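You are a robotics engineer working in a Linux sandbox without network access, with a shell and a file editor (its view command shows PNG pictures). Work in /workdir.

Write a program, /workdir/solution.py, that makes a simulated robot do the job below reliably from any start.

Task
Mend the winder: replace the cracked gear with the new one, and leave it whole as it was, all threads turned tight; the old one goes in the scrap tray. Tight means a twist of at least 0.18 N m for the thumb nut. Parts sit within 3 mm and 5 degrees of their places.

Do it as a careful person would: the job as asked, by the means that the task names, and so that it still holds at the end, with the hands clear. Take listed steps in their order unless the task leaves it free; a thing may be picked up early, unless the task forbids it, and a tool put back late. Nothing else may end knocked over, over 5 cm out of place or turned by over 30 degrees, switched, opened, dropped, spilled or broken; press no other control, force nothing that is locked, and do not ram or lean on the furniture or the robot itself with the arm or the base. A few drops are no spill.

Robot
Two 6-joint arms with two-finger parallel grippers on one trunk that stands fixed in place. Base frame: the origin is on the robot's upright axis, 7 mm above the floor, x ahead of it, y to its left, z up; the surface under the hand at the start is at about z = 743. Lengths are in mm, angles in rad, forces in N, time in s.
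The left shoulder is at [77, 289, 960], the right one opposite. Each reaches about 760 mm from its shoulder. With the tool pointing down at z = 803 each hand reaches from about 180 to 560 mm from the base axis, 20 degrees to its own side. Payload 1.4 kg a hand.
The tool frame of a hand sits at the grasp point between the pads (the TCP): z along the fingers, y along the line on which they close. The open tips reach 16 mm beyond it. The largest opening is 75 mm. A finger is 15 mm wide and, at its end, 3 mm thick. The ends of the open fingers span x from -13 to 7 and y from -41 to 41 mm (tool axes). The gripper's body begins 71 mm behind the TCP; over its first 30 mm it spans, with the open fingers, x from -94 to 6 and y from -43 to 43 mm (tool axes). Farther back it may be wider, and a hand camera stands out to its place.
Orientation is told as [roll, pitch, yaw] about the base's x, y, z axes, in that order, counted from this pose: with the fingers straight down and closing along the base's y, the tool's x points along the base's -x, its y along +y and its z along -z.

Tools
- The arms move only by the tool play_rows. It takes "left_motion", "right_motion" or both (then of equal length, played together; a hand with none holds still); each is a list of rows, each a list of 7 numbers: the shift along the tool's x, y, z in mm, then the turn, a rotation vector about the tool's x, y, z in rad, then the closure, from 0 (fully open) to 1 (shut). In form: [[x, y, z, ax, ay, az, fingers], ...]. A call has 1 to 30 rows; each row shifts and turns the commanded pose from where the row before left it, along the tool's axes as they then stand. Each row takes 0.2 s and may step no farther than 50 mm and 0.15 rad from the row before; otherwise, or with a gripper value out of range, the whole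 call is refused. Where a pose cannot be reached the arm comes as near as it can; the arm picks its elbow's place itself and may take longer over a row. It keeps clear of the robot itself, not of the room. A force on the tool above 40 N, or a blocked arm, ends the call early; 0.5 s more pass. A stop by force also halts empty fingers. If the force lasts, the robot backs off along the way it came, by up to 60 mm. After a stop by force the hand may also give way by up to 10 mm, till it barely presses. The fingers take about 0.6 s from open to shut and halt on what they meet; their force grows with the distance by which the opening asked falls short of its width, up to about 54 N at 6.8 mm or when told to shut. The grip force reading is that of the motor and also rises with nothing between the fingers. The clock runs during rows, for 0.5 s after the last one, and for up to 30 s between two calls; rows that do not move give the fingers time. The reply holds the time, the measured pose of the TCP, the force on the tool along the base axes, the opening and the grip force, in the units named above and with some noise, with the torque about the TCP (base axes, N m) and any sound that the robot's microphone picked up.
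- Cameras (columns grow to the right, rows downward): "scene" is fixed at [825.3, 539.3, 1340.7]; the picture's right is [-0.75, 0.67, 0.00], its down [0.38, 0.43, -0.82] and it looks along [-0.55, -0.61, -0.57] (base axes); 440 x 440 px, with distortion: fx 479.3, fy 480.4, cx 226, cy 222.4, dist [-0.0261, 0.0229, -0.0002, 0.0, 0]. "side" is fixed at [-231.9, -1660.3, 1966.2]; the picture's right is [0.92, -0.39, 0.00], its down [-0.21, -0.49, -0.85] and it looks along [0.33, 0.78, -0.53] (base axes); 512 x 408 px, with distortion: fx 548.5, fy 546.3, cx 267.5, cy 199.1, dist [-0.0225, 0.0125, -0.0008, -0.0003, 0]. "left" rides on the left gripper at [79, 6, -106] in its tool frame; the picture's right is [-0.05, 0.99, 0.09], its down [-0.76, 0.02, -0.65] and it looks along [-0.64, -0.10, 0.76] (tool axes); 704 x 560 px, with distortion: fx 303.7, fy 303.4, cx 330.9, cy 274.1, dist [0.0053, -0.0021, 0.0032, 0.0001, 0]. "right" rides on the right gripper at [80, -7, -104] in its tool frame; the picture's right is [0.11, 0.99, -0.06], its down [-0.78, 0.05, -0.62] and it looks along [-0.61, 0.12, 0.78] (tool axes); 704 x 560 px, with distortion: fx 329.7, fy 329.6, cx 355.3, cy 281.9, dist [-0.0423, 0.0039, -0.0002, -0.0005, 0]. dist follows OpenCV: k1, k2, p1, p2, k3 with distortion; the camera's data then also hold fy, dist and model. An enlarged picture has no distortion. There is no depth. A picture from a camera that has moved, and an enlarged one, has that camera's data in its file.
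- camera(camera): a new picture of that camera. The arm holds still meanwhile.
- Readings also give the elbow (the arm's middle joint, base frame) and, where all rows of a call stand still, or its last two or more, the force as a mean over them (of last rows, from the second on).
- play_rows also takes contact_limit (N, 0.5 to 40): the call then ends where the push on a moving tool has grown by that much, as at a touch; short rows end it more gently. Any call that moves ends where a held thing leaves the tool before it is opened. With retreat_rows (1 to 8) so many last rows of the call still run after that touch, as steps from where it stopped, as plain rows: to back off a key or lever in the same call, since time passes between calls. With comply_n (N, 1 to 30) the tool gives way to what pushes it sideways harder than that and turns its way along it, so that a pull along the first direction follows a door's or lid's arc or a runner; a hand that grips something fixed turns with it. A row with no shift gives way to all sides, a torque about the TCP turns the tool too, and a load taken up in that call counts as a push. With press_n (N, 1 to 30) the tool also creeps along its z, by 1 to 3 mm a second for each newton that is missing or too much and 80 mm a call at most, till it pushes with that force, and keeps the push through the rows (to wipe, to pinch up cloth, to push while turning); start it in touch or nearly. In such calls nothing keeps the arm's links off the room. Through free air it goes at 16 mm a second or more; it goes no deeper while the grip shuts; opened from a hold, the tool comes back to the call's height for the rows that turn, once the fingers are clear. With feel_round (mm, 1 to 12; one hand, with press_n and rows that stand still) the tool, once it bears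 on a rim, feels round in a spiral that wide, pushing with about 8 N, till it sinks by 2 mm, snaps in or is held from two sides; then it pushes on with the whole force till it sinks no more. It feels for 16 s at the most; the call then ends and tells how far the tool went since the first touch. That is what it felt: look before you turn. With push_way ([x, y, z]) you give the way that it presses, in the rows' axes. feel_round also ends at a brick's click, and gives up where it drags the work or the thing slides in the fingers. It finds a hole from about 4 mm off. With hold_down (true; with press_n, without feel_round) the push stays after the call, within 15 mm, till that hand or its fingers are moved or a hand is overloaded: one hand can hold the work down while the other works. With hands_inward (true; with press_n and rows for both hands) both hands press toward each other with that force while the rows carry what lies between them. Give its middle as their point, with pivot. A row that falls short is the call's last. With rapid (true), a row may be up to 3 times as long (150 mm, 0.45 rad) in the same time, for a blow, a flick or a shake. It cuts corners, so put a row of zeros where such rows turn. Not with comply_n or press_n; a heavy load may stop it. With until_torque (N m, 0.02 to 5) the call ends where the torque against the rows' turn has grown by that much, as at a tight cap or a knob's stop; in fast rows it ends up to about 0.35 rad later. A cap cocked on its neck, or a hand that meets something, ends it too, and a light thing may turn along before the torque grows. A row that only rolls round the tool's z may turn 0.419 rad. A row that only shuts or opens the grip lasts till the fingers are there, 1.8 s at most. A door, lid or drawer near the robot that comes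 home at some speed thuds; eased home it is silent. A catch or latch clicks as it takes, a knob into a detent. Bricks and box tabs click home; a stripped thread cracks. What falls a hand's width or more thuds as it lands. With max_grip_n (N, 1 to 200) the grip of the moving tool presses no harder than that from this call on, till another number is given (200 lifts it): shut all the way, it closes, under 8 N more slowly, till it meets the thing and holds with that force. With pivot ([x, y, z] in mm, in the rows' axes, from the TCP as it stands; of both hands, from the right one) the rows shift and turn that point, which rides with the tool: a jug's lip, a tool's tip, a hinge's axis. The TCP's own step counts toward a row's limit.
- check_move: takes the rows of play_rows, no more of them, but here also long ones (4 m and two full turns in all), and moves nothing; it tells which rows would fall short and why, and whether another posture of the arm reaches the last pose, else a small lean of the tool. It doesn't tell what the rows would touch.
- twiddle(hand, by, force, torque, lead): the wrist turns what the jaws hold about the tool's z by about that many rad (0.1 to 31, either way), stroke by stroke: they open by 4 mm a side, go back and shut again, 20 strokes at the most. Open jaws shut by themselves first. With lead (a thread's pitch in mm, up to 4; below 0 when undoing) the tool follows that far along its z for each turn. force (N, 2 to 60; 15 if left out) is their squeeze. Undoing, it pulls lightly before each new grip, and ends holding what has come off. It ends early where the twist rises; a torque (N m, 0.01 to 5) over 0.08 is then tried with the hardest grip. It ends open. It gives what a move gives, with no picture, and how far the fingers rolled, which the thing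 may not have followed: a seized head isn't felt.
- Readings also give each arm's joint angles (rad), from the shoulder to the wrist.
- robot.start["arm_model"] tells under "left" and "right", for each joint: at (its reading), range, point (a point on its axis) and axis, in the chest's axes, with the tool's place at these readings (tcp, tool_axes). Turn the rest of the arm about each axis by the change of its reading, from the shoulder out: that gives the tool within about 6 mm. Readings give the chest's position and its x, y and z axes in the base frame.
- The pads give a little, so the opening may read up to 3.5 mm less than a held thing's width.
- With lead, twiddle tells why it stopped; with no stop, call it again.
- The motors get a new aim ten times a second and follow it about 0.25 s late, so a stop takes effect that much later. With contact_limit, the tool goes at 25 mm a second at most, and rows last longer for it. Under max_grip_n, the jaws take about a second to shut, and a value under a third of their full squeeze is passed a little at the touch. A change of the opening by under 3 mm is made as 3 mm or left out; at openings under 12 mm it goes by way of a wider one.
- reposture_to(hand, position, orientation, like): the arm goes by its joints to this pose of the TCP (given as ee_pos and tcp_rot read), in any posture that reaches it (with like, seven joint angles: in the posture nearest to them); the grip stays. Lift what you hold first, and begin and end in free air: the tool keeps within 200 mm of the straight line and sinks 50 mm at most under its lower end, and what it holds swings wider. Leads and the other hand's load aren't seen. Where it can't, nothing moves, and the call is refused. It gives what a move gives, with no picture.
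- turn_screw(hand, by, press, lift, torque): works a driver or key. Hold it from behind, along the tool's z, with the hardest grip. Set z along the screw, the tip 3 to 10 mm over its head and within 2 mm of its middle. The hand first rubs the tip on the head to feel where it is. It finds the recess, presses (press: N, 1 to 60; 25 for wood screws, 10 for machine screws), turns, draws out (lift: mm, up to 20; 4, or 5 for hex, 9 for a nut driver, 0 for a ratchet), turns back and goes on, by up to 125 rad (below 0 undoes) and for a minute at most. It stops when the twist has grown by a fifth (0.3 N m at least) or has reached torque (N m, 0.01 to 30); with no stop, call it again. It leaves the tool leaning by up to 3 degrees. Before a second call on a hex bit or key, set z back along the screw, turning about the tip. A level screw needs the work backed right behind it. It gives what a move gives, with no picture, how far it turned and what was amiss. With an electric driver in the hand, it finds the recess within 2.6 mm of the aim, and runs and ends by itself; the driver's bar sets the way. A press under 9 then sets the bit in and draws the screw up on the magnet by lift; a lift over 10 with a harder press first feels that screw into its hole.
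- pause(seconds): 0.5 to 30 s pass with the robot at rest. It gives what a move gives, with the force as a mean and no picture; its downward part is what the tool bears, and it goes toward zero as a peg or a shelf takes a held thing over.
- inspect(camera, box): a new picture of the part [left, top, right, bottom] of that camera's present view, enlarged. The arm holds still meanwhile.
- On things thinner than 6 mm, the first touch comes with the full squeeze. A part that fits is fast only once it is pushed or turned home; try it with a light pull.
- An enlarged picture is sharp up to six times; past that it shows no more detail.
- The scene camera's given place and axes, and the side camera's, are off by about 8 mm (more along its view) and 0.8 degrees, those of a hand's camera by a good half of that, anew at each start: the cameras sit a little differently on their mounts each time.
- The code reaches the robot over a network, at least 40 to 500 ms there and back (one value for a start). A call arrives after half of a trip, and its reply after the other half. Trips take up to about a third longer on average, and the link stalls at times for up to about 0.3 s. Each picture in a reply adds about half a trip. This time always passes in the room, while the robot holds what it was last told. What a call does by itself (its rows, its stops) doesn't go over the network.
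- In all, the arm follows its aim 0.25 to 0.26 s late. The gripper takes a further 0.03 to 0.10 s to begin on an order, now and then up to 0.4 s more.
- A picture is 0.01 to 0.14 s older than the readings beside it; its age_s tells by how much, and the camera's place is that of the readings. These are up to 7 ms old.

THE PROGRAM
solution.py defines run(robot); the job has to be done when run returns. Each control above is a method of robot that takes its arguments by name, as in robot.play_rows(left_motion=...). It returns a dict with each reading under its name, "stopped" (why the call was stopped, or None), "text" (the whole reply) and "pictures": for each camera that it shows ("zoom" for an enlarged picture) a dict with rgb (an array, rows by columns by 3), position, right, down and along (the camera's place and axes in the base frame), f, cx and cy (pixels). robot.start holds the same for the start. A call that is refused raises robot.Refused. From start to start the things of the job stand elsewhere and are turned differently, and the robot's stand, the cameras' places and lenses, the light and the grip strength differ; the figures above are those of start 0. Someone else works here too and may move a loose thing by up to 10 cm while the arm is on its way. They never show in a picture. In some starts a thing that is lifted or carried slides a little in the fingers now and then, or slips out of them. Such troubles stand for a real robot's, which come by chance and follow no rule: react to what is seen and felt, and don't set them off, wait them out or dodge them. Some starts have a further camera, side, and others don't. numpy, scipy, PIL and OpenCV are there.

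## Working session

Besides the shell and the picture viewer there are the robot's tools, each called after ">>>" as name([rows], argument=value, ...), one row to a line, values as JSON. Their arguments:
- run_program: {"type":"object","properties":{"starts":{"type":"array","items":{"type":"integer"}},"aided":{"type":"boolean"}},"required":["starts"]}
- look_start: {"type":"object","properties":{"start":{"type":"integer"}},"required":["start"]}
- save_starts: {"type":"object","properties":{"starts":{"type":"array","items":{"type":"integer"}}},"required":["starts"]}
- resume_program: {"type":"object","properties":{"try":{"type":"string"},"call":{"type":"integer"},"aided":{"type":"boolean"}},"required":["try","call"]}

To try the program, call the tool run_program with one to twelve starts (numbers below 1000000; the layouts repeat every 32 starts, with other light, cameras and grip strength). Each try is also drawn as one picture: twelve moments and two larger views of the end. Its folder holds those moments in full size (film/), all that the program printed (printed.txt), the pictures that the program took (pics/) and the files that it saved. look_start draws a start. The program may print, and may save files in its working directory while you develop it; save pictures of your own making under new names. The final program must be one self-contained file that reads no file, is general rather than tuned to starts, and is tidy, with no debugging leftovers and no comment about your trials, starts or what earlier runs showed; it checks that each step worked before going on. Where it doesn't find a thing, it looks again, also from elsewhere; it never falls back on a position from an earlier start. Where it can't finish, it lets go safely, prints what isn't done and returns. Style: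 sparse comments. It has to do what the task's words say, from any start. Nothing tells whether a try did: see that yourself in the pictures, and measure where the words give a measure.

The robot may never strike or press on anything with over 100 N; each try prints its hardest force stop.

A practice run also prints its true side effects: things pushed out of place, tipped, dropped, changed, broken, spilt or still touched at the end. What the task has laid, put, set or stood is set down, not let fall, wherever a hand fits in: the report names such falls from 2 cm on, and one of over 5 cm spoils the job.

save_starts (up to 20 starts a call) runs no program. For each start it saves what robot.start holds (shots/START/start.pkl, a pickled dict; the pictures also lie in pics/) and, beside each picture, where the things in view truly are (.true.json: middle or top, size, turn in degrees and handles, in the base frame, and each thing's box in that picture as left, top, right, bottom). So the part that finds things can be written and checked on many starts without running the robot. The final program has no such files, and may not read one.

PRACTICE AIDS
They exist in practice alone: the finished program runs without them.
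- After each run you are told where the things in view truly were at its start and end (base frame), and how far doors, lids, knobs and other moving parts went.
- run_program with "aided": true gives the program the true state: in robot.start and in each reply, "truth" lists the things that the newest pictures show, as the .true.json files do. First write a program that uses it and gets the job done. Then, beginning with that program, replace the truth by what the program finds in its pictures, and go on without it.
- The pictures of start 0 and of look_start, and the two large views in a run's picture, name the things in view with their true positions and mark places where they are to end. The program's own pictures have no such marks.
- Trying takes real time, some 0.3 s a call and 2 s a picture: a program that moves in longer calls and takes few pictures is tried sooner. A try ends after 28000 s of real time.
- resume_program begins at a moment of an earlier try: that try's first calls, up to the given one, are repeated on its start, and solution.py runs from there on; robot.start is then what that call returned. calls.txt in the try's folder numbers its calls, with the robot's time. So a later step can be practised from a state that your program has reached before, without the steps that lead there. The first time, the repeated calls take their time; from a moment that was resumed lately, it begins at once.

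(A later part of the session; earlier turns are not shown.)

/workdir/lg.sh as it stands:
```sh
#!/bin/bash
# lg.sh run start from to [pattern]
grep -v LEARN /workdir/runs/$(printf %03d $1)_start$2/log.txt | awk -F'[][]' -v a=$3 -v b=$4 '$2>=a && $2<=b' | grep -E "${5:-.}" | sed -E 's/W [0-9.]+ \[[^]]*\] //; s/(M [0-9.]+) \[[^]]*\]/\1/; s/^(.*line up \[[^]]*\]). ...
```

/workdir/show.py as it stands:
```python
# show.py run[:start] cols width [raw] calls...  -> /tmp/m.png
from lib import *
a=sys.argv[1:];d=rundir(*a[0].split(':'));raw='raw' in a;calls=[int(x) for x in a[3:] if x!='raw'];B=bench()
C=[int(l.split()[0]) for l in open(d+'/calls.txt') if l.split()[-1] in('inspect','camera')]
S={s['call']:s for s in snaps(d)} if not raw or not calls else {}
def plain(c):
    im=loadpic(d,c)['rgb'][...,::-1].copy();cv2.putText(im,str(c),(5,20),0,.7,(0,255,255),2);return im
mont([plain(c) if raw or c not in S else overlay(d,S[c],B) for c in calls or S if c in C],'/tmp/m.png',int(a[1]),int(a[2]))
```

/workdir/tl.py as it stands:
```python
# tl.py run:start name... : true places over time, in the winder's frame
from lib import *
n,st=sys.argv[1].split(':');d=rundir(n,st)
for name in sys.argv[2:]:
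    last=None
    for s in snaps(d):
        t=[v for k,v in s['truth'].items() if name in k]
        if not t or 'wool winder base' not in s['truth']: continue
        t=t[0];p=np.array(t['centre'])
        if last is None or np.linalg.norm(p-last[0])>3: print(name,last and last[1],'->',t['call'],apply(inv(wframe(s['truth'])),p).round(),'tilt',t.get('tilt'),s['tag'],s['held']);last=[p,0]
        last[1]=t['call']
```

```bash
cd /workdir && ls runs/039_start55 runs/039_start55/film; sed -n 300,316p runs/039_start55/calls.txt | cut -c1-260; ./py tl.py 39:55 "new gear" 2>&1 | tail -12; ./py show.py 39:55 2 700 raw 308 309 314 315; cat src/plan.py
```

```text
runs/039_start55:
calls.txt
ck_218.pkl
ck_250.pkl
ck_289.pkl
ck_49.pkl
ck_74.pkl
ck_95.pkl
film
film.png
log.txt
pics
printed.txt
snaps.pkl
solution.py

runs/039_start55/film:
00_0s.png
01_40s.png
02_81s.png
03_139s.png
04_206s.png
05_295s.png
06_369s.png
07_523s.png
08_744s.png
09_924s.png
10_1088s.png
11_1243s.png
300 812.4 s play_rows
301 816.5 s play_rows
302 817.0 s inspect
303 819.0 s play_rows
304 822.1 s play_rows
305 822.5 s inspect
306 825.1 s play_rows
307 827.8 s play_rows
308 828.2 s inspect
309 828.9 s inspect
310 833.6 s play_rows
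311 836.1 s play_rows
312 837.2 s reposture_to
313 840.7 s play_rows
314 841.1 s inspect
315 841.8 s inspect
316 844.2 s camera
new gear None -> 8 [169.  31.  16.] tilt 0 winder None
new gear 305 -> 308 [167.  29.  31.] tilt 1 new gear new gear
new gear 308 -> 314 [  -4. -305. -736.] tilt 127 winder None


SIGHT_LINES = np.concatenate([np.linspace((80, 0, -105), (20, y, -20), 30) for y in (-12, 0, 12)])
Plan = namedtuple("Plan", "cost hand grasp jaws goal")
Stroke = namedtuple("Stroke", "hand grasp low high")


def grasp_on(handle, yaw, lean):
    G = tool((0, 0, 0), yaw, lean)
    pad, tips = apply(G, (-min(8 * abs(lean), 2.5), 0, 11)), apply(G, [(-7.2, 0, 16), (5.1, 0, 16)])
    return at(handle.x - pad[0], handle.y - pad[1], handle.z - tips[:, 2].min()) @ G


def edge_grasps(bar, spare):
    """Grasps on a bar that has rolled: by its sides, by two opposite edges, or by its faces."""
    for k, handle in enumerate(bar.handles):
        for roll in (*np.arange(-3, 4) / 4, np.pi / 2, -np.pi / 2):
            rise, width = bar.high[1] * abs(np.sin(roll)), (bar.high - bar.low)[1:] @ np.abs(rot([roll, 0, 0])[1, 1:])
            edges = Handle(0, 0, -max(3, 1 + rise) if abs(roll) < 1 else 8, width)
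            for yaw in (0, np.pi):
                for lean in np.arange(-2, 4) * 0.25:
                    G = pose(rot([roll, 0, 0]), bar.centre + (handle.x, 0, 0)) @ grasp_on(edges, yaw, lean)
                    if (tilt := tilt_of(bar.pose @ G @ pose(DOWN))) < 0.9:
                        yield k / 2 + tilt ** 2 + np.sin(2 * roll) ** 2, G, edges.jaws(spare)


def grasps_on(thing, cramped):
    """All grasps, each with its cost and the jaws' widths. The awkward ones serve only to get out of a tight place."""
    spare = 12 if cramped else 24
    if thing.askew and not thing.neck:
        return edge_grasps(thing, spare)
    if thing.fallen:
        (x, y, _), neck = thing.pose[:3, 2], np.array(thing.neck[:3])
        grasps = [inv(thing.pose) @ tool(apply(thing.pose, neck), np.arctan2(y, x) + flip, lean) @ at(z=-10)
                  for flip in (0, np.pi) for lean in np.arange(-4, 6) * 0.15]
        return [(tilt_of(G @ pose(DOWN)) + 2 * abs(roll), nudge(G, np.r_[[0] * 5, roll], neck), thing.neck.jaws(spare))
                for G in grasps for roll in (0, -0.35, 0.35)[:1 + 2 * cramped]]
    yaws = np.arange(24) * np.pi / 12 if thing.neck else (0, np.pi)
    leans = [*np.arange(-5, 6) * 0.15, 0.82, 0.88] if cramped else np.arange(-1, 6) * 0.15
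    return [(k + 2 * (lean - 0.25) ** 2, grasp_on(handle, yaw, lean), handle.jaws(spare))
            for k, handle in enumerate(thing.handles if cramped else thing.handles[:1 if thing.neck else 3])
            for yaw in yaws for lean in leans]


def room_for(opening):
    return np.r_[hand_points(opening), SIGHT_LINES]


def strain(hand, T, rise, least=0.08):
    """How awkward a tool pose is for the arm; infinite if it can't rise that far from there."""
    cost = 0.0
    for z in (rise, 0):
        q = hand.joints(at(z=z) @ T, 1)
        room = hand.chain.room(q)
        if room < least:
            return np.inf
        cost += 0.015 / room + 0.06 * q[5] ** 2 + 0.15 * q[4] ** 2
    ahead = clearance(hand.chain.forward(q))
    balks = sum(np.linalg.norm(gap(T, B) / ([28] * 3 + [0.29] * 3)) < 1 for B in hand.balked)
    return cost + 2 / ahead + balks if ahead > 80 * least else np.inf


def rough_plans(thing, choices, sites):
    """Batches of plans for those sites that seem within reach, ever sparser as they get worse."""
    pairs, found = [pair for pair in product(choices, sites) if len(pair[1][1])], [np.zeros((0, 5))]
    for k, ((own, hand, grasp, *_), (T, places, cost)) in enumerate(pairs):
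        offset = hand.joints(thing.pose @ grasp, 1) - hand.chain.solve(thing.pose @ grasp)
        low, high = (hand.chain.solve(at(z=z) @ T @ grasp, places) + offset for z in (0, 60))
        x, y, _ = (places + apply(T @ grasp, hand.chain.wrist) - hand.chain.foot).T
        fits = (hand.chain.room(np.array([low, high])).min(0) > 0.05) & (places[:, 0] + clearance(T @ grasp) > -15)
        # A part that stays lying has to lie across the arm, where the wrist can tip it.
        fits &= (tilt_of(T) <= thing.steady) | (np.abs(x * T[0, 2] + y * T[1, 2]) < 0.2 * np.hypot(x, y))
        cost = cost + own + 0.06 * low[:, 5] ** 2 + (np.hypot(x, y) / 500 - 0.66) ** 2
        found.append(np.column_stack([cost, np.full(len(cost), k), places])[fits])
    found = np.concatenate(found)
    ranks = np.unique(np.geomspace(100, 100 + len(found), 3000).round().astype(int))[:-1] - 100
    for batch in np.array_split(found[np.argsort(found[:, 0])[ranks]], 20):
        picks = [(cost, *pairs[int(k)], place) for cost, k, *place in batch]
        yield [choice._replace(cost=cost, goal=at(*place) @ site[0]) for cost, choice, site, place in picks]


class Planner(Sight):
    """Chooses hands, grasps, places and ways."""

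    def __init__(self, robot):
        super().__init__(robot)
        self.overviews, self.sheets, self.votes, self.top, self.bare = [], [], 0, None, None

    def options(self, thing, T, choices=None, cramped=False):
        """The ways to hold the thing at this pose, the easiest first."""
        if choices is None:
            own = Terrain([thing], -np.inf, 2)
            choices = [Plan(cost, hand, G, jaws, T) for cost, G, jaws in grasps_on(thing, cramped)
                       if own.depth(apply(thing.pose @ G, hand_points(jaws.opening))) < 0 for hand in self.hands]
        # Held far from its middle, the bridge cants and jams on the shafts.
        if thing is self.bridge and T[2, 3] > self.table + 25:
            choices = [p for p in choices if abs(p.grasp[0, 3]) < 45]
        held = bool(self.holder(thing))
        others = Terrain(self.known(thing), self.table, 2 if cramped else 6)
        rise = 20 if cramped else max(thing.high[2] - thing.handles[0].z, thing.depth) + 15
        sunk = max(3 * thing.askew, self.table - thing.bottom(T)) + 3 * held
        found = []
        for cost, hand, grasp, jaws, _ in choices:
            cost += strain(hand, T @ grasp, rise, 0.04 if held or cramped else 0.08)
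            if cost < np.inf and others.depth(apply(T @ grasp, room_for(jaws.opening))) < 1 + sunk:
                found.append(Plan(cost, hand, grasp, jaws, T))
        return sorted(found, key=lambda p: p.cost)

    def holds(self, thing, cramped=False):
        if hand := self.holder(thing):
            return [Plan(0, hand, inv(hand.grip), thing.jaws, thing.pose)]
        return self.options(thing, thing.pose, None, cramped)

    def direct(self, thing, goals, choices, cramped=False):
        plans = [plan for goal in goals for plan in self.options(thing, goal, choices, cramped)]
        return min(plans, key=lambda p: p.cost, default=None)

    def in_one_go(self, thing, goals):
        return self.direct(thing, goals, self.holds(thing)) or self.direct(thing, goals, self.holds(thing, True), True)

    def next_leg(self, thing, goals):
        """A plan to one of the goals, or else to a place on the table from which there is one; and which of the two."""
        stops = self.spots(thing, (thing.pose[:3, 3] + goals[0][:3, 3]) / 2)
        for cramped, stops in zip((False, True), tee(stops)):
            if plan := self.direct(thing, goals, self.holds(thing, cramped), cramped):
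                return plan, True
            for stop in stops:
                if self.direct(thing, goals, self.options(thing, stop.goal, None, cramped), cramped):
                    return stop, False
        return None, False

    def tray_spots(self):
        """Poses for a gear in the tray: in its middle, unless that is too far from the arm or too near to the body."""
        way = min(((hand.chain.foot - self.tray.middle)[:2] for hand in self.hands), key=np.linalg.norm)
        shift = unit(way) * max(0, np.linalg.norm(way) - 600) + (max(0, TRUNK + 90 - self.tray.middle[0]), 0)
        x, y = np.clip(shift @ self.tray.pose[:2, :2], (-27, -13), (27, 13))
        return [self.tray.pose @ at(x, y, TRAY_FLOOR, k * np.pi / 4) for k in range(8)]

    def seats(self, thing):
        """The poses in which the thing fits the winder as its gears now stand."""
        wheel, gear = (yaw_of(inv(self.base.pose) @ t.pose) * t.seated for t in (self.wheel, self.new))
        spin = {self.new: wrap(-wheel * 40 / 14, np.pi / 7), self.crank: wrap(wheel, np.pi / 2),
                self.cone: wrap(gear, np.pi / 2)}
        turns = np.arange(0, 2 * np.pi - 0.01, thing.period or np.pi / 3)
        return [self.base.pose @ thing.seat @ at(yaw=turn + spin.get(thing, 0)) for turn in turns]

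    def span(self, hand, grasp, terrain):
        """The widest turn that the hand can make on the thumb nut with this grasp."""
        seat, turns, P = self.base.pose @ self.nut.seat, np.arange(-16, 17) * 0.1, hand_points(46)
        x, y, _ = -apply(inv(seat), hand.chain.foot)
        grasp = at(yaw=np.arctan2(y, x) - yaw_of(grasp @ pose(DOWN))) @ grasp
        poses = [seat @ at(yaw=turn) @ grasp for turn in turns]
        free = [strain(hand, T, 38) < np.inf and terrain.depth(apply(T, P)) < 0 for T in poses]
        runs = list(accumulate(free, lambda run, ok: (run + 1) * ok))
        last = int(np.argmax(runs))
        return Stroke(hand, grasp, turns[last] - 0.1 * (runs[last] - 1), turns[last])

    def stroke(self):
        terrain = Terrain(self.known(self.nut), self.table, 4)
        held = [(hand, inv(hand.grip)) for hand in self.hands if hand.held is self.nut]
        grasps = held or [(hand, grasp_on(self.nut.handles[0], 0, 0.1 * k)) for hand in self.hands for k in range(7)]
        strokes = [self.span(hand, grasp, terrain) for hand, grasp in grasps]
        best = max(strokes, key=lambda s: s.high - s.low - 1.2 * tilt_of(s.grasp @ pose(DOWN)))
        if best.high - best.low < (0 if held else 0.3):
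            raise Trouble("no hand can turn the thumb nut")
        return best

    def lane(self, thing):
        """The tool poses at which a part is going to be taken up and put in its place."""
        goals = self.tray_spots() if thing is self.old else self.seats(thing)
        if plan := self.in_one_go(thing, goals):
            return [plan.goal @ plan.grasp, thing.pose @ plan.grasp]
        return [T @ plan.grasp for T in (thing.pose, goals[0]) for plan in self.options(thing, T, None, True)[:1]]

    def reserved(self, thing):
        """Points that the hands and the bridge will need once this thing is out of the way."""
        with self.without(thing, *[t for t in self.parts if t.seated]):
            _, grasp, low, high = self.stroke()
            tools = [self.base.pose @ self.nut.seat @ at(yaw=turn) @ grasp for turn in np.arange(low, high, 0.2)]
            tools += [T for other in self.parts if other is not thing for T in self.lane(other)]
        P = [apply(T, room_for(60)) for T in tools]
        if self.bridge.seated and self.old.seated and thing is not self.bridge:
            with self.without(thing, *[t for t in self.parts if t.seated]):
                for plan in islice(self.spots(self.bridge), 1):
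                    P += [apply(plan.goal @ plan.grasp, hand_points(60)), apply(plan.goal, self.bridge.points)]
        return np.concatenate(P)

    def spots(self, thing, near=None, stance=np.eye(4)):
        """Plans to put the thing on the table in this stance, the better ones first."""
        stance, needed = at(z=-thing.bottom(stance)) @ stance, self.reserved(thing)
        for cramped, margin in ((False, 6), (True, 6), (True, 2)):
            choices = [p for p in self.holds(thing, cramped)
                       if apply(stance @ p.grasp, hand_points(p.jaws.opening))[:, 2].min() > -4]
            terrain = Terrain(self.known(thing), self.table - 4, 2 * margin - 1)
            sites = self.sites(thing, thing.middle if near is None else near, stance, margin, needed)
            for batch in rough_plans(thing, choices[::len(choices) // 40 + 1], list(sites)) if choices else ():
                plans = [p._replace(cost=p.cost + strain(p.hand, p.goal @ p.grasp, 60)) for p in batch
                         if terrain.depth(apply(p.goal @ p.grasp, room_for(p.jaws.opening))) < 0]
                yield from sorted([p for p in plans if p.cost < np.inf], key=lambda p: p.cost)[:1]

    def sites(self, thing, near, stance, margin, needed):
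        """For each turn of the thing, the places where it fits and their costs. At need the bridge may overhang."""
        overhang = ~self.top & (Terrain.points(0)[..., 0] > TRUNK + 25) & (thing.large and margin < 6)
        bare = overhang | self.bare & (Terrain(self.known(thing), self.table, 0).grid < self.table + 1)
        spare = np.ones_like(bare)
        spare[tuple(Terrain.cells(needed[needed[:, 2] < self.table + thing.high[2] + 10]).T[::-1])] = False
        bare, spare, inland = (2 * cv2.distanceTransform(m.astype(np.uint8), cv2.DIST_L2, 3).clip(0, 500)
                               for m in (bare, spare, self.top))
        places = apply(self.base.pose, [(x, y, 0) for x in range(-400, 401, 12) for y in range(-220, 130, 6)])
        inland = inland[tuple(Terrain.cells(places).T[::-1])]
        remote = np.linalg.norm((places - near)[:, :2], axis=1) / 500
        remote += np.maximum(TRUNK + 165 - places[:, 0], 90 - inland).clip(0) / 200
        for T in (at(yaw=yaw_of(self.base.pose) + k * np.pi / 24) @ stance for k in range(48)):
            u, v = np.moveaxis(Terrain.cells(places[:, None, :2] + thinned(apply(T, thing.points)[:, :2], 8)), 2, 0)
            room, clear = bare[v, u].min(1), spare[v, u].min(1)
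            swing = abs(yaw_of(T @ inv(thing.pose))) * thing.large
            cost = remote + swing / 4 + 7 / (room + 2) + 5 / (clear + 3) + 2 * (clear < 13)
            fits = (room > margin) & (inland > 25 * thing.large)
            yield T, places[fits], cost[fits]

    def travel(self, hand, goal, high=False):
        """Takes the hand and its load over all that is in the way, to just above the goal."""
        # The cone's taper lets it hang far lower once it slides.
        droop = 25 * (hand.held is self.cone and not self.cone.fallen)
        terrain = Terrain(self.known(hand.held), self.table + (90 if high and not hand.held else 10 - droop), 16)
        openings = float(hand.reading("width")), 75 * (1 - hand.closure), 0
        P = np.concatenate([hand_points(round(opening)) for opening in openings])
        if hand.held:
            P = np.r_[P, apply(hand.grip @ at(z=-droop), hand.held.points)]

        def lifted(T):
            for _ in range(20):
                T = at(x=max(0, -clearance(hand.chain.forward(hand.joints(T, 1))))) @ T
                T = at(z=max(0, terrain.depth(apply(T, P)) + 12)) @ T
                q = hand.joints(T, 2)
                if hand.chain.room(q) > 0.04:
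                    return T
                T = nudge(T, np.r_[0, 0, 0, rot([0, 0, q[0]]) @ (0, -0.05, 0)])
            raise Trouble(f"the {hand.side} arm can't reach far enough")

        start, end = lifted(hand.pose), lifted(goal)
        if gap(start, hand.pose)[2] > 10 or hand.adrift:
            hand.glide(start, 8, learn=not hand.adrift)
        if hand.adrift:
            hand.regain_aim()
        a, b = hand.joints(start), hand.joints(end)
        if np.abs(b - a).max() < 0.01:
            return
        n = int(np.max(np.abs(b - a) / (0.055, 0.06, 0.08, 0.1, 0.1, 0.11))) + 2
        across = [hand.model(q, hand.errors) for q in np.linspace(a, b, n + 1)]
        tops = maximum_filter1d([T[2, 3] + terrain.depth(apply(T, P)) + 17 for T in across], 3)
        across = [lifted(at(z=max(0, z - T[2, 3])) @ T) for z, T in zip(tops, across)]
        if not hand.follow(line(hand.pose, across[0], 12) + across + line(across[-1], end, 12)):
            hand.balked.append(goal)
            raise Mishap(f"the {hand.side} arm was stopped on its way")

    def rest(self, hand):
        side = np.sign(hand.chain.foot[1])
        goal = tool((255, 380 * side, self.table + 200), 0.35 * side, 0.1)
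        if np.linalg.norm(gap(goal, hand.pose)[:3]) > 40:
            self.travel(hand, goal, True)

    def use(self, hand):
        for other in self.hands:
            if other is not hand:
                self.rest(other)
```

View /tmp/m.png

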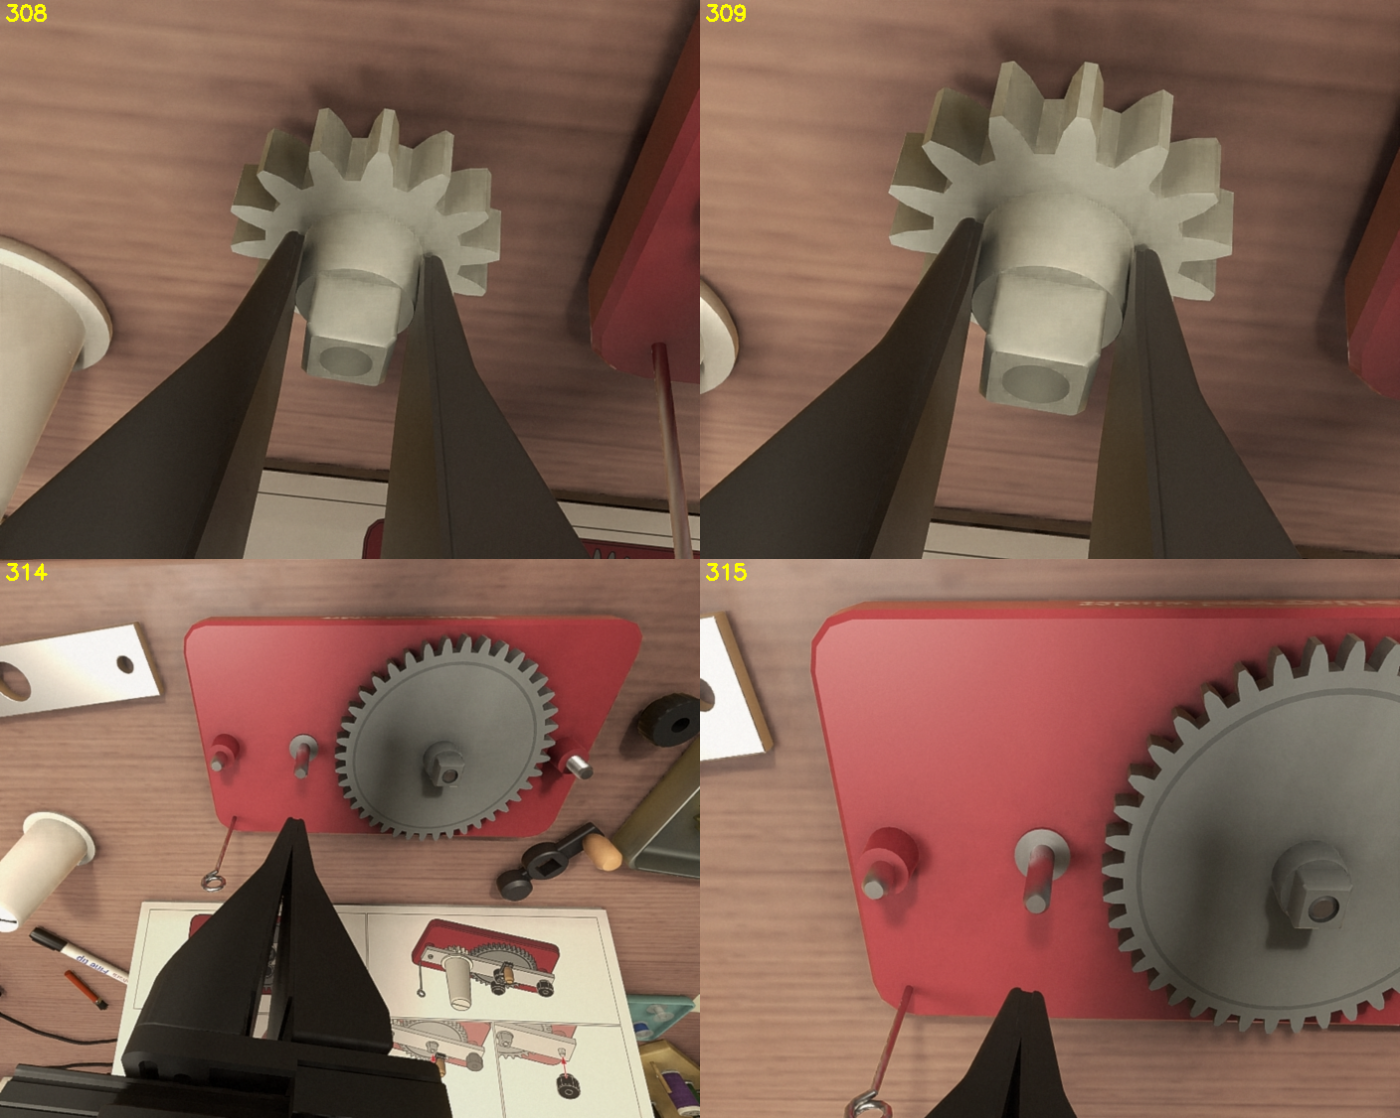

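```bash
cd /workdir && for s in 28 54 56 57 58 59 60 61 62 63 212; do echo "== $s"; ./lg.sh 39 $s 0 9999 "TURN OF|MISHAP-DEV" | cut -c1-130; done | head -110; cat src/hand.py
```

```text
== 28
[578] TURN OF large gear [-27. 0. 20.] y-89.9 t0.0 TRUE [-27 0 20] y0 t0
[612] MISHAP-DEV knock False -0.6740026311513264 -0.6740026311513264
[630] TURN OF crank [-27. 0. 42.] y-41.6 t0.0 TRUE [-27 0 42] y-42 t0
[650] TURN OF crank [-27. 0. 42.] y-6.0 t0.0 TRUE [-27 0 42] y-6 t0
[681] TURN OF crank [-27. 0. 42.] y-0.6 t0.0 TRUE [-28 0 42] y-1 t0
[684] TURN OF new gear [55. 0. 20.] y-69.5 t0.0 TRUE [55 0 20] y18 t0
[738] TURN OF crank [-27. 0. 42.] y3.1 t0.0 TRUE [-27 0 42] y3 t0
== 54
[579] TURN OF large gear [-27. 0. 20.] y-89.4 t0.0 TRUE [-27 0 20] y1 t0
[614] MISHAP-DEV knock False 0.9567547331156836 0.9567547331156836
[633] TURN OF crank [-27. 0. 42.] y56.1 t0.0 TRUE [-27 0 42] y56 t0
[646] TURN OF crank [-27. 0. 42.] y-1.5 t0.0 TRUE [-27 0 42] y-1 t0
[649] TURN OF new gear [55. -0. 20.] y77.9 t0.0 TRUE [55 0 20] y-8 t0
[699] TURN OF crank [-27. 0. 42.] y-1.6 t0.0 TRUE [-27 0 42] y-1 t0
== 56
[500] TURN OF large gear [-27. 0. 20.] y0.1 t0.0 TRUE [-27 0 20] y0 t0
[536] MISHAP-DEV knock False -0.3338738403180826 -0.3338738403180826
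[555] TURN OF crank [-27. 0. 42.] y-18.2 t0.0 TRUE [-27 0 42] y-18 t0
[570] TURN OF crank [-27. 0. 42.] y0.5 t0.0 TRUE [-27 0 42] y1 t0
[573] TURN OF new gear [55. -0. 20.] y-77.1 t0.0 TRUE [55 0 20] y11 t0
[613] TURN OF crank [-27. 0. 42.] y2.1 t0.0 TRUE [-27 0 42] y2 t0
== 57
[561] TURN OF large gear [-27. 0. 20.] y-0.1 t0.0 TRUE [-26 0 20] y0 t0
[578] TURN OF large gear [-27. 0. 20.] y-90.1 t0.0 TRUE [-26 0 20] y0 t0
[635] MISHAP-DEV knock False -1.4833227497769044 -1.4833227497769044
[661] TURN OF crank [-27. 0. 42.] y-85.3 t0.0 TRUE [-27 -1 42] y-86 t0
[686] TURN OF crank [-27. 0. 42.] y0.9 t0.0 TRUE [-27 -1 42] y0 t0
[689] TURN OF new gear [55. -0. 20.] y-77.5 t0.0 TRUE [56 0 20] y13 t0
[733] TURN OF crank [-27. 0. 42.] y3.0 t0.0 TRUE [-27 -1 42] y3 t0
== 58
[557] TURN OF large gear [-27. 0. 20.] y-90.1 t0.0 TRUE [-27 0 20] y0 t0
[600] TURN OF crank [-27. 0. 42.] y-0.2 t0.0 TRUE [-27 0 42] y0 t0
[603] TURN OF new gear [55. 0. 20.] y0.7 t0.0 TRUE [55 0 20] y0 t0
[637] MISHAP-DEV knock True 0.55 0.55
[659] TURN OF crank [-27. 0. 42.] y35.7 t0.0 TRUE [-27 0 43] y36 t0
[676] TURN OF crank [-27. 0. 42.] y4.6 t0.0 TRUE [-27 0 43] y4 t0
== 59
[516] TURN OF large gear [-27. 0. 20.] y-0.3 t0.0 TRUE [-27 0 20] y0 t0
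[557] TURN OF crank [-27. 0. 42.] y-0.3 t0.0 TRUE [-26 0 42] y0 t0
[561] TURN OF new gear [55. 0. 20.] y-178.9 t0.0 TRUE [55 0 20] y1 t0
[595] MISHAP-DEV knock True 0.55 0.4125
[619] TURN OF crank [-27. 0. 42.] y8.3 t0.0 TRUE [-27 0 42] y8 t0
[635] TURN OF crank [-27. 0. 42.] y-1.4 t0.0 TRUE [-27 0 42] y-2 t0
== 60
[538] TURN OF large gear [-27. 0. 20.] y-1.2 t0.0 TRUE [-27 0 20] y-1 t0
[580] TURN OF crank [-27. 0. 42.] y-1.0 t0.0 TRUE [-27 0 42] y-1 t0
[583] TURN OF new gear [55. 0. 20.] y2.4 t0.0 TRUE [55 0 20] y3 t0
[622] MISHAP-DEV knock True -0.55 -0.55
[646] TURN OF crank [-27. 0. 42.] y-43.9 t0.0 TRUE [-27 0 42] y-44 t0
[665] TURN OF crank [-27. 0. 42.] y-10.1 t0.0 TRUE [-27 0 42] y-10 t0
[693] TURN OF crank [-27. 0. 42.] y-1.6 t0.0 TRUE [-27 0 42] y-1 t0
== 61
[523] TURN OF large gear [-27. 0. 20.] y-90.3 t0.0 TRUE [-27 0 20] y0 t0
[566] MISHAP-DEV knock False 1.1266133619476202 1.1266133619476202
[588] TURN OF crank [-27. 0. 42.] y63.5 t0.0 TRUE [-27 0 42] y64 t0
[600] TURN OF crank [-27. 0. 42.] y-0.0 t0.0 TRUE [-27 0 42] y0 t0
[603] TURN OF new gear [55. -0. 20.] y78.0 t0.0 TRUE [55 0 20] y-16 t0
[646] TURN OF crank [-27. 0. 42.] y-2.3 t0.0 TRUE [-27 0 42] y-2 t0
== 62
[507] TURN OF large gear [-27. 0. 20.] y0.0 t0.0 TRUE [-26 0 20] y0 t0
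[550] MISHAP-DEV knock False -0.38235915233258555 -0.38235915233258555
[565] TURN OF crank [-27. 0. 42.] y-21.6 t0.0 TRUE [-26 0 42] y-21 t0
[577] TURN OF crank [-27. 0. 42.] y1.0 t0.0 TRUE [-27 0 42] y1 t0
[580] TURN OF new gear [55. 0. 20.] y-81.4 t0.0 TRUE [56 1 20] y12 t0
[632] TURN OF crank [-27. 0. 42.] y1.2 t0.0 TRUE [-27 0 42] y1 t0
== 63
[528] TURN OF large gear [-27. -0. 20.] y-90.0 t0.0 TRUE [-27 0 20] y0 t0
[559] MISHAP-DEV knock False -1.020757043924247 -1.020757043924247
[580] TURN OF crank [-27. -0. 42.] y-58.2 t0.0 TRUE [-28 0 42] y-58 t0
[595] TURN OF crank [-27. -0. 42.] y0.8 t0.0 TRUE [-28 -1 42] y1 t0
[598] TURN OF new gear [55. -0. 20.] y177.2 t0.0 TRUE [54 0 20] y14 t0
[660] TURN OF crank [-27. -0. 42.] y3.2 t0.0 TRUE [-28 0 42] y3 t0
== 212
[537] TURN OF large gear [-27. 0. 20.] y-0.2 t0.0 TRUE [-27 -1 20] y0 t0
[571] MISHAP-DEV knock False -0.819670958030223 -0.819670958030223
[589] TURN OF crank [-27. -0. 42.] y-46.6 t0.0 TRUE [-27 -1 42] y-46 t0
[602] TURN OF crank [-27. -0. 42.] y-0.2 t0.0 TRUE [-27 0 42] y0 t0
[605] TURN OF new gear [55. -0. 20.] y-76.7 t0.0 TRUE [54 0 20] y15 t0
[652] TURN OF crank [-27. -0. 42.] y1.7 t0.0 TRUE [-27 0 42] y2 t0


FRICTION = np.array([6, 24, 19, 18, 20, 13]) * 1e-3
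STIFFNESS = np.array([80, 80, 80, 10, 10, 5]) * 1e3
PLAY = np.array([4, 2, 2, 3, 3, 2]) * 1e-3
TRUNK = 158
BULK = np.array([(104, 28, -88), (104, 28, -135), (8, 72, -56), (8, 72, -130), (-96, 72, -56), (-96, 72, -130),
                 (-10, 35, -240)])
BULK = np.r_[BULK, BULK * (1, -1, 1)]


def clearance(T):
    """How far a hand at this pose is ahead of the robot's body."""
    return apply(T, BULK)[:, 0].min() - TRUNK


class Trouble(Exception):
    """The job can't go on."""


class Mishap(Trouble):
    """A step has to be begun anew, after a search for the thing that was lost in it."""

    def __init__(self, text, lost=None):
        super().__init__(text)
        if lost:
            lost.lost = True


class Hand:
    """An arm that learns its own friction and, from pictures, how far its readings are off."""

    def __init__(self, robot, side):
        self.robot, self.side, self.reply = robot, side, robot.start
        self.chain = Chain(robot.start, side)
        self.aim, self.adrift = read_pose(robot.start, side), False
        self.q = self.chain.solve(self.aim)
        self.lens = View(robot.start["pictures"][side])
        self.mount = self.told_mount = inv(self.aim) @ self.lens.pose
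        self.closure, self.held, self.grip, self.balked = 0.0, None, None, []
        self.friction, self.bias = FRICTION.copy(), np.zeros(6)
        # Joint offsets, sag of the three bends, place of the arm's foot, and play that changes on the way.
        self.errors = np.zeros(21)
        self.cov = np.diag(np.r_[[0.04] * 6, [0.02] * 3, 20, 20, 12, 0.006, 0.006, 0.05, PLAY] ** 2)

    def reading(self, name):
        return np.array(self.reply[f"{self.side}_{name}"])

    def model(self, q, errors):
        frames = self.chain.frames(q)
        weight = apply(frames[-1], self.chain.wrist)
        levers = np.array([(weight - T[:3, 3]) @ frames[0][:3, 0] for T in frames[1:4]]) / 400
        bent = q + errors[:6] + errors[15:] + np.r_[0, errors[6:9] * levers, 0, 0]
        return nudge(self.chain.forward(bent), errors[9:15], self.chain.foot)

    @property
    def pose(self):
        return self.model(self.q, self.errors)

    @property
    def camera(self):
        return self.pose @ self.mount

    def joints(self, goal, rounds=4):
        q = self.chain.solve(goal)
        for _ in range(rounds):
            q = self.chain.solve(goal @ inv(self.model(q, self.errors)) @ self.chain.forward(q))
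        return q

    def slopes(self, arm):
        now = self.pose @ arm
        return np.array([gap(self.model(self.q, self.errors + d) @ arm, now) for d in 1e-4 * np.eye(21)]).T / 1e-4

    def doubt(self, point):
        J = self.slopes(inv(self.pose) @ pose(p=point))
        return np.sqrt(np.diag(J @ self.cov @ J.T))

    def calibrate(self, seen, point, spread):
        arm, prior = inv(seen) @ pose(p=point), self.errors
        self.cov[15:, 15:] += np.diag(PLAY ** 2 / 4)
        for _ in range(2):
            J = self.slopes(arm)
            gain = self.cov @ J.T @ np.linalg.inv(J @ self.cov @ J.T + np.diag(spread ** 2))
            self.errors = prior + gain @ (gap(seen @ arm, self.pose @ arm) + J @ (self.errors - prior))
        self.cov -= gain @ J @ self.cov

    def loosen(self, point, shift, turn):
        """Allows for the winder having crept about this point."""
        x, y, _ = self.chain.foot - point
        ways = np.zeros((3, 21))
        ways[:, [9, 10, 14]] = [[shift, 0, 0], [0, shift, 0], [-y * turn, x * turn, turn]]
        self.cov += ways.T @ ways

    def moved_to(self, reading):
        q = self.chain.solve(reading)
        self.friction[1] *= self.chain.load(q) / self.chain.load(self.q)
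        kept = np.exp(-np.sum((q - self.q) ** 2) / 0.15)
        fade = np.r_[np.ones(15), np.full(6, kept)]
        self.q, self.errors, self.cov = q, self.errors * fade, self.cov * np.outer(fade, fade)
        self.cov[15:, 15:] += np.diag(PLAY ** 2 * (1 - kept ** 2))
        if self.held:
            self.held.pose = self.pose @ self.grip

    def call(self, control, **arguments):
        self.reply = getattr(self.robot, control)(**arguments)
        self.moved_to(read_pose(self.reply, self.side))

    def picture(self, point=None, radius=None):
        if point is None:
            view = View(self.robot.camera(camera=self.side)["pictures"][self.side])
        else:
            p, size = apply(inv(self.camera), point), self.lens.size
            scale = self.lens.f / max(p[2], 30)
            half = size / 2 * np.clip(2 * radius * scale / size[1], 1 / 6, 1)
            middle = np.clip(p[:2] * scale + self.lens.c, half, size - half)
            box = [int(v) for v in (*(middle - half), *(middle + half))]
            view = View(self.robot.inspect(camera=self.side, box=box)["pictures"]["zoom"])
        self.moved_to(view.pose @ inv(self.told_mount))
        return view

    def play(self, qs, **options):
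        """Commands these joint angles, a row each. Tells whether all of them ran."""
        rows = []
        for q in qs:
            goal = self.chain.forward(np.clip(q, self.chain.low, self.chain.high))
            for T in line(self.aim, at(x=max(0, -clearance(goal))) @ goal, 48, 0.148):
                step = inv(self.aim) @ T
                shift, turn = step[:3, 3].round(1), rotvec(step).round(4)
                self.aim = self.aim @ pose(rot(turn), shift)
                rows.append([float(v) for v in (*shift, *turn, self.closure)])
        for k in range(0, len(rows), 30):
            self.call("play_rows", **{self.side + "_motion": rows[k:k + 30]}, **options)
            stopped = self.reply["stopped"] or "out of reach" in self.reply["text"]
            if stopped:
                self.aim, self.adrift = read_pose(self.reply, self.side), True
            if self.held and self.reading("width") < self.held.jaws.width - 9:
                thing, self.held = self.held, None
                thing.askew = True
                raise Mishap(f"the {thing.name} slipped from the fingers", thing)
            if stopped:
                return False
        return True

    def regain_aim(self):
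        """After a stop the commanded pose is known only roughly; a move to a stated pose fixes it."""
        self.aim, self.adrift = read_pose(self.reply, self.side), False
        self.call("reposture_to", hand=self.side, position=self.reading("ee_pos").tolist(),
                  orientation=self.reading("tcp_rot").tolist(), like=self.reading("joint angles").tolist())

    def lead(self, way, pull=0.0):
        """How far the command has to lead the joints for them to move that way, pulling up with this force."""
        pull += self.held.weight if self.held else 0
        return self.bias + way * self.friction + self.chain.jacobian(self.q)[2] * pull / STIFFNESS

    def feel_friction(self):
        middle, down, lags = self.q, np.array([1, 1, 1, -1, 1, 1]), []
        for way in (down, -down) * 2:
            path = np.linspace(self.q + way * self.friction, middle + way * (self.friction + 0.035), 9)
            self.play([*path, path[-1]])
            lags.append(path[-1] - self.q)
        self.bias = np.mean(lags, 0)
        self.friction = np.mean(np.abs(lags - self.bias), 0)
        self.relax()

    def relax(self):
        return self.play([self.q + self.bias])

    def learn(self, start, q, way):
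        """Corrects the friction's figures by what the joints missed, unless the hand met something."""
        if abs(q - self.q)[3] > 0.04:
            return
        short = np.clip(q - self.q, -0.015, 0.015) * (np.abs(way) == 1) * (way * (q - start) > 0)
        log("LEARN", self.side, q, way, (1e3 * (q - start)).round(), (1e3 * (q - self.q)).round(), (1e3 * (self.bias + way * self.friction)).round())
        self.bias = self.bias + 0.35 * short
        self.friction = np.clip(self.friction + 0.35 * way * short, 0.3 * FRICTION, 2.5 * FRICTION)

    def arrive(self, rows, q, way, learn=False, **options):
        """Plays the rows, then eases off."""
        start = self.q
        done = self.play(rows + [rows[-1]] * 2 + [q + self.lead(0)] * 2, **options)
        if done and learn:
            self.learn(start, q, way)
        return done

    def follow(self, poses, pull=0.0, **options):
        """Moves through the poses, each joint's command leading by what its friction holds it back."""
        qs = np.array([self.q] + [self.joints(T) for T in poses])
        k = np.arange(len(poses))
        ways = np.clip((qs[np.minimum(k + 2, len(poses))] - qs[np.maximum(k - 1, 0)]) / 0.006, -1, 1)
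        return self.arrive(list(qs[1:] + self.lead(ways, pull)), qs[-1], ways[-1], **options)

    def glide(self, goal, pace=5.0, **how):
        return self.follow(line(self.pose, goal, pace), **how)

    def settle(self, goal, rise, beyond=0.0, push=0.0, learn=False):
        """Comes down on the goal from above, each joint from a known side; then goes on beyond it, or pushes."""
        start, q, top = self.q, self.joints(goal), self.joints(at(z=rise) @ goal)
        way = np.where(q - self.joints(at(z=8) @ goal) < -0.002, -1, 1)
        rows = [start + (top - start) * k + self.lead(np.clip((top - start) / 0.006, -1, 1)) for k in (0.5, 1)]
        top -= way * np.maximum(0, 0.014 - way * (q - top))
        if not self.play(rows + [top + self.lead(-way)] * 2):
            return False
        if learn:
            self.learn(start, top, -way)
        qs = [top, *[self.joints(at(z=z) @ goal) for z in np.linspace(rise, -beyond, int((rise + beyond) / 4) + 2)]]
        rows = list(qs + self.lead(way)) + [qs[-1] + self.lead(way, -f) for f in np.arange(push, 0, -1.5)[::-1]]
        return self.arrive(rows, qs[-1], way, learn)

    def feel_round(self, aim, radius, push):
        """Circles about the aim under a light push, so that a part that bears on a rim finds its hole."""
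        k = np.linspace(0, 1, 49)[1:, None]
        spiral = radius * np.minimum(k / 0.8, (1 - k) / 0.2) * np.tile(circle(1, n=8), (6, 1))
        self.follow([at(x, y) @ aim for x, y in spiral], pull=-push)

    def open(self, width):
        self.closure = float(np.clip(1 - width / 75, 0, 1))
        self.play([self.q + self.bias] * 3)

    def shut(self, force):
        self.closure = 1.0
        self.play([self.q + self.bias] * 7, max_grip_n=force)
        return float(self.reading("width"))
```

```bash
cd /workdir && mkdir -p old/src37 && cp src/*.py old/src37/ && cat exp/knock.py exp/full.py; cat src/sight.py | sed -n 1,197p; cat sub.py
```

```text
_refit = Job.refit
def refit(self, thing, hub=None):
    _refit(self, thing, hub)
    rng = np.random.default_rng(int(self.base.pose[0, 3] * 1000))
    late = rng.random() < 0.3
    if thing is (self.cone if late else self.crank) and not ST.get('knocked'):
        ST['knocked'] = True
        crank, was = self.crank, self.crank.pose
        want = rng.choice([-1, 1]) * (0.55 if late else rng.uniform(0.3, 1.8))
        plans, angle = self.holds(crank), 0
        for a in np.linspace(want / 8, want, 8):
            if not (left := self.options(crank, crank.pose @ at(yaw=a), plans)): break
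            plans, angle = left, a
        log('MISHAP-DEV knock', late, want, angle)
        if angle:
            _, hand, grasp, crank.jaws, goal = plans[0]
            self.reach_for(hand, crank, grasp); self.grasp(hand, crank, GRIP); self.turn(hand, crank, angle, 0.05, 0)
            crank.pose = goal; hand.open(crank.jaws.opening); self.travel(hand, hand.pose, True); self.rest(hand); crank.pose = was
Job.refit = refit
import traceback
def run(robot):
    job = resume(robot) if 'STATE' in globals() else Job(Spy(robot))
    try:
        for k, (name, *step) in enumerate(job.steps()):
            if k < getattr(job, 'done', 0): continue
            job.persist(*step); job.done = k + 1; checkpoint(job, name)
        log('ALL DONE')
    except Exception: log('FAILED', traceback.format_exc()[-500:])


SURE, GOOD, FAIR = 0.62, 0.45, 0.35
TABLE_HEIGHT = 743.0


class Sight:
    """What is known of the things on the bench, kept up to date from the hands' cameras."""

    def __init__(self, robot):
        self.robot = robot
        self.hands = [Hand(robot, side) for side in ("left", "right")]
        self.base = Thing("winder", base_shape(), at())
        self.wheel = Thing("large gear", wheel_shape(), at(WHEEL_X, 0, 20), np.pi)
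        gear = gear_shape(), at(GEAR_X, 0, 20), np.pi, 32, 0.2, [(0, 0, 13, 21)], (0, 0, 5, 46), 1.0
        self.old, self.new = Part("cracked gear", *gear), Part("new gear", *gear)
        self.new.seated = False
        self.bridge = Part("bridge", bridge_shape(), at(0, 0, 33), 2 * np.pi, 20, 1.9,
                           [(x, 0, 1, 38) for x in sorted(range(-90, 91, 30), key=abs)], steady=1.0)
        self.nut = Part("thumb nut", nut_shape(), at(STUD_X, 0, 41), 0, 8.7, 0.15, [(0, 0, 6.5, 27)], (0, 0, 14, 27))
        self.crank = Part("crank", crank_shape(), at(WHEEL_X, 0, 42), 2 * np.pi, 11, 0.8,
                          [(0, 0, 2.5, 30), (0, -34, 21, 16)], (0, -34, 28, 16))
        self.cone = Part("cone", cone_shape(), at(GEAR_X, 0, 42), np.pi, 11, 1.0,
                         [(0, 0, 45, 39), (0, 0, 70, 37)], (0, 0, 50, 39))
        self.tray = Thing("scrap tray", tray_shape(), period=np.pi)
        self.leaflet = Thing("leaflet", leaflet_shape())
        self.parts = [self.old, self.new, self.bridge, self.nut, self.crank, self.cone]
        self.things = [self.base, self.wheel, *self.parts, self.tray, self.leaflet]
        self.ignored = []

    @property
    def table(self):
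        return TABLE_HEIGHT if self.base.pose is None else self.base.pose[2, 3]

    def known(self, *but):
        return [t for t in self.things if t.pose is not None and t not in (*but, *self.ignored)]

    def holder(self, thing):
        return next((hand for hand in self.hands if hand.held is thing), None)

    def stands(self, thing):
        return not (thing.seated or thing.askew or self.holder(thing)) and thing.pose[2, 3] < self.table + 10

    def scrapped(self):
        return not self.holder(self.old) and np.all(np.abs(apply(inv(self.tray.pose), self.old.middle)) < (55, 40, 32))

    @contextmanager
    def without(self, *things):
        before, self.ignored = self.ignored, [*self.ignored, *things]
        try:
            yield
        finally:
            self.ignored = before

    def move_winder(self, T):
        for thing in self.things[::-1]:
            if thing.seated:
                seat = thing.seat if thing.pose is None else inv(self.base.pose) @ thing.pose
                thing.pose = None if T is None else T @ seat

    def hiders(self, hand, *but):
        eye = inv(hand.camera)
        return [(finger_shape(float(hand.reading("width"))), inv(hand.mount)),
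                *[(t.shape, eye @ t.pose) for t in self.known(*but) if not t.lost]]

    def in_sight(self, hand, thing):
        T = inv(hand.camera) @ thing.pose
        seen, whole = (len(hand.lens.outline(thing.shape, T, hiders, 3000, border))
                       for hiders, border in ((self.hiders(hand, thing), 5), ((), -9999)))
        return np.linalg.norm(T[:3, 3]) < 450 and seen > 0.7 * whole

    def check_mount(self, hand):
        """Finds where the camera truly sits, from how it sees the fingers."""
        hand.open(38)
        view = hand.picture(apply(hand.pose, (-10, 0, 0)), 45)
        shape, told = finger_shape(float(hand.reading("width"))), inv(hand.told_mount)
        guesses = []
        for z in (-12, -6, 0, 6, 12):
            T = at(z=z) @ told
            guesses.append(Guess(shape, view.slide([(shape, T)], 90)[1] @ T, [5, 5, 7, 0.004, 0.004, 0.004], told))
            refine(view, guesses[-1:], np.eye(3))
        best = max(guesses, key=lambda g: g.score)
        if best.score < GOOD:
            raise Trouble(f"the {hand.side} camera doesn't show the fingers")
        hand.mount = inv(best.pose)

    def match_winder(self, hand, view, point, doubt):
        """The best fit of the winder near where it is expected: score, shift, its spread, and the parts' fits."""
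        eye = inv(hand.camera)
        pivot = apply(eye, point)
        parts = [t for t in self.known() if t.seated]
        hiders = self.hiders(hand, self.leaflet, *parts)
        reach = int(np.clip((5 + 3 * doubt[:3].max()) * view.f / pivot[2], 12, 240))
        twist, sway = min(doubt[3:].max(), 0.05), 2 * doubt + ([3] * 3 + [0.01] * 3)
        best = None
        for turn in (0, twist, -twist, 2 * twist, -2 * twist):
            start = nudge(np.eye(4), np.r_[0, 0, 0, turn * unit(pivot)], pivot)
            shapes = [(t.shape, start @ eye @ t.pose) for t in parts]
            start = view.slide(shapes, reach, hiders, 3 + reach // 100)[1] @ start
            guesses = {t: Guess(t.shape, start @ eye @ t.pose, self.seat_slack(t)) for t in parts}
            shift, spread = refine(view, list(guesses.values()), eye[:3, :3], hiders, sway, pivot,
                                   (16, 12, 6, 3) if reach > 60 else (10, 6, 3))
            score = sum(g.score * g.count for g in guesses.values()) / (sum(g.count for g in guesses.values()) + 30)
            if best is None or score > best[0]:
                best = score, shift @ start, spread, guesses
            if score > GOOD + 0.08:
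                break
        return best

    def seat_slack(self, thing):
        if thing is self.base:
            return [1e-5] * 6
        return [0.3, 0.3, 4 if thing is self.nut else 0.1, 0.002, 0.002, 0.003 if thing is self.bridge else 0.03]

    def sight_winder(self, hand, view, point):
        score, shift, spread, guesses = self.match_winder(hand, view, point, hand.doubt(point))
        if score < (FAIR if any(t.lost and t.askew for t in self.parts) else GOOD):
            return False
        camera = hand.camera @ inv(shift)
        hand.calibrate(camera @ inv(hand.mount), point, np.hypot(spread, [0.15] * 3 + [0.002] * 3))
        for thing, guess in guesses.items():
            if guess.score > GOOD and guess.count > 60 and thing not in (self.base, self.bridge, self.nut):
                turn = yaw_of(inv(thing.pose) @ camera @ guess.pose)
                thing.pose = thing.pose @ at(yaw=wrap(turn, np.pi / 20) if thing is self.wheel else turn)
        return True

    def scan(self, hand, view, shape, poses, reach, scale=3, hiders=(), keep=4):
        """Slides the shape about each pose, level and by up to reach mm. Returns the poses that match best."""
        camera, found = hand.camera, []
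        eye, middle = inv(camera), np.mean([s.low + s.high for s in shape if s.drawn], 0) / 2
        for T in poses:
            p = apply(eye @ T, middle)
            pixels = int(min(reach * view.f / max(p[2], 50), 300))
            if p[2] > 50 and np.all(np.abs(view.project(p) - view.size / 2) < view.size / 2 + pixels):
                score, shift = view.slide([(shape, eye @ T)], pixels, hiders, scale)
                was, ray = camera[:3, :3] @ p, camera[:3, :3] @ apply(shift, p)
                found.append((score, pose(p=ray * was[2] / min(ray[2], -1) - was) @ T))
        best = []
        for _, T in sorted(found, key=lambda f: -f[0]):
            if len(best) < keep and all(np.linalg.norm(gap(T, B) / ([reach / 2] * 3 + [0.2] * 3)) > 1 for B in best):
                best.append(T)
        return best

    def match(self, hand, view, thing, starts, reach, unseen=1.0):
        """The best fit of one thing within reach, in mm, of any of the given poses: score and pose."""
        eye = inv(hand.camera)
        hiders = self.hiders(hand, self.leaflet, thing)
        view = view.warmth() if thing is self.tray else view
        firm = thing is hand.held and len(starts) == 1
        loose = not firm and (thing.askew or thing is hand.held)
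        if firm:
            across = hand.pose[:3, 1] * [1, 1, 0]
            axes, about = rot([0, 0, np.arctan2(-across[0], across[1])]), apply(inv(hand.grip), (0, 0, 10))
            slack = [3, 0.7, 2, 0.1 if thing.askew else 0.02, 0.06, 0.02 if thing in (self.bridge, self.cone) else 0.1]
        elif loose:
            axes, about, slack = np.eye(3), thing.centre, [reach] * 3 + [0.25] * 3
        else:
            axes, about = np.eye(3), (0, 0, 0)
            slack = [*[0.4 if thing.seated else reach] * 2, 2, 0.01, 0.01, 0.02 if thing is self.cone else 0.2]
        scale, keep = (5, 16) if loose and len(starts) > 1 else (3, 4)
        reaches = (24, 16, 10, 6, 3) if scale > 3 or thing is self.tray else (12, 6, 3)
        found = self.scan(hand, view, thing.shape, starts, reach, scale, hiders * (len(starts) < 99), keep)
        prior = eye @ starts[0] if firm else None
        guesses = [Guess(thing.shape, eye @ T, slack, prior, about) for T in [starts[0], *found]]
        for guess in guesses:
            refine(view, [guess], eye[:3, :3] @ axes, hiders, reaches=reaches)
        scores = [np.sqrt(g.score * g.weakest(unseen)) * g.count / (g.count + 10) for g in guesses]
        if thing.askew and thing is not hand.held:
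            scores = [s * self.credible(hand, thing, g.pose) for s, g in zip(scores, guesses)]
        return max(scores), hand.camera @ guesses[np.argmax(scores)].pose

    def credible(self, hand, thing, T):
        """Rules out a fit that lies in the table or the winder's plate, or that shows the bridge's top edge on."""
        x, y, z = apply(inv(self.base.pose) @ hand.camera @ T, thing.points).T
        sunk = np.max(18 * ((np.abs(x) < 110) & (np.abs(y) < 58)) - z)
        return sunk < 9 and (thing is not self.bridge or unit(inv(T)[:3, 3])[2] > 0.3)

    def look(self, hand, thing, point=None, radius=None, reach=8):
        """Takes a close picture and updates the hand and the thing from it. Tells whether the thing was seen."""
        point = thing.middle if point is None else point
        near = np.all(np.abs(apply(inv(self.base.pose), point)[:2]) < (125, 70))
        view = hand.picture(point, radius or max(thing.radius + reach + 2, 70 if near else 40))
        if thing is self.base:
            return self.sight_winder(hand, view, point)
        if near and not (self.sight_winder(hand, view, point) or self.sight_winder(hand, hand.picture(), point)):
            raise Mishap("the winder isn't where it was", self.base)
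        if thing is hand.held:
            thing.pose = hand.pose @ hand.grip
        score, T = self.match(hand, view, thing, [thing.pose], reach)
        seen = score > (GOOD if thing.large else FAIR)
        if seen and not thing.seated:
            thing.pose = T
            if thing is hand.held:
                hand.grip = inv(hand.pose) @ T
        elif seen and thing is self.nut:
            thing.pose = thing.pose @ at(z=gap(T, thing.pose)[2])
        return seen
def sub(f,a,b):
    f='/workdir/'+f;s=open(f).read();assert s.count(a)==1,(f,a,s.count(a));open(f,'w').write(s.replace(a,b))
def between(f,a,z,b):
    "replace from a up to (not including) z; z=None: to the end"
    f='/workdir/'+f;s=open(f).read();assert s.count(a)==1,(f,a,s.count(a));i=s.index(a);j=len(s) if z is None else s.index(z,i+len(a));open(f,'w').write(s[:i]+b+s[j:])
```

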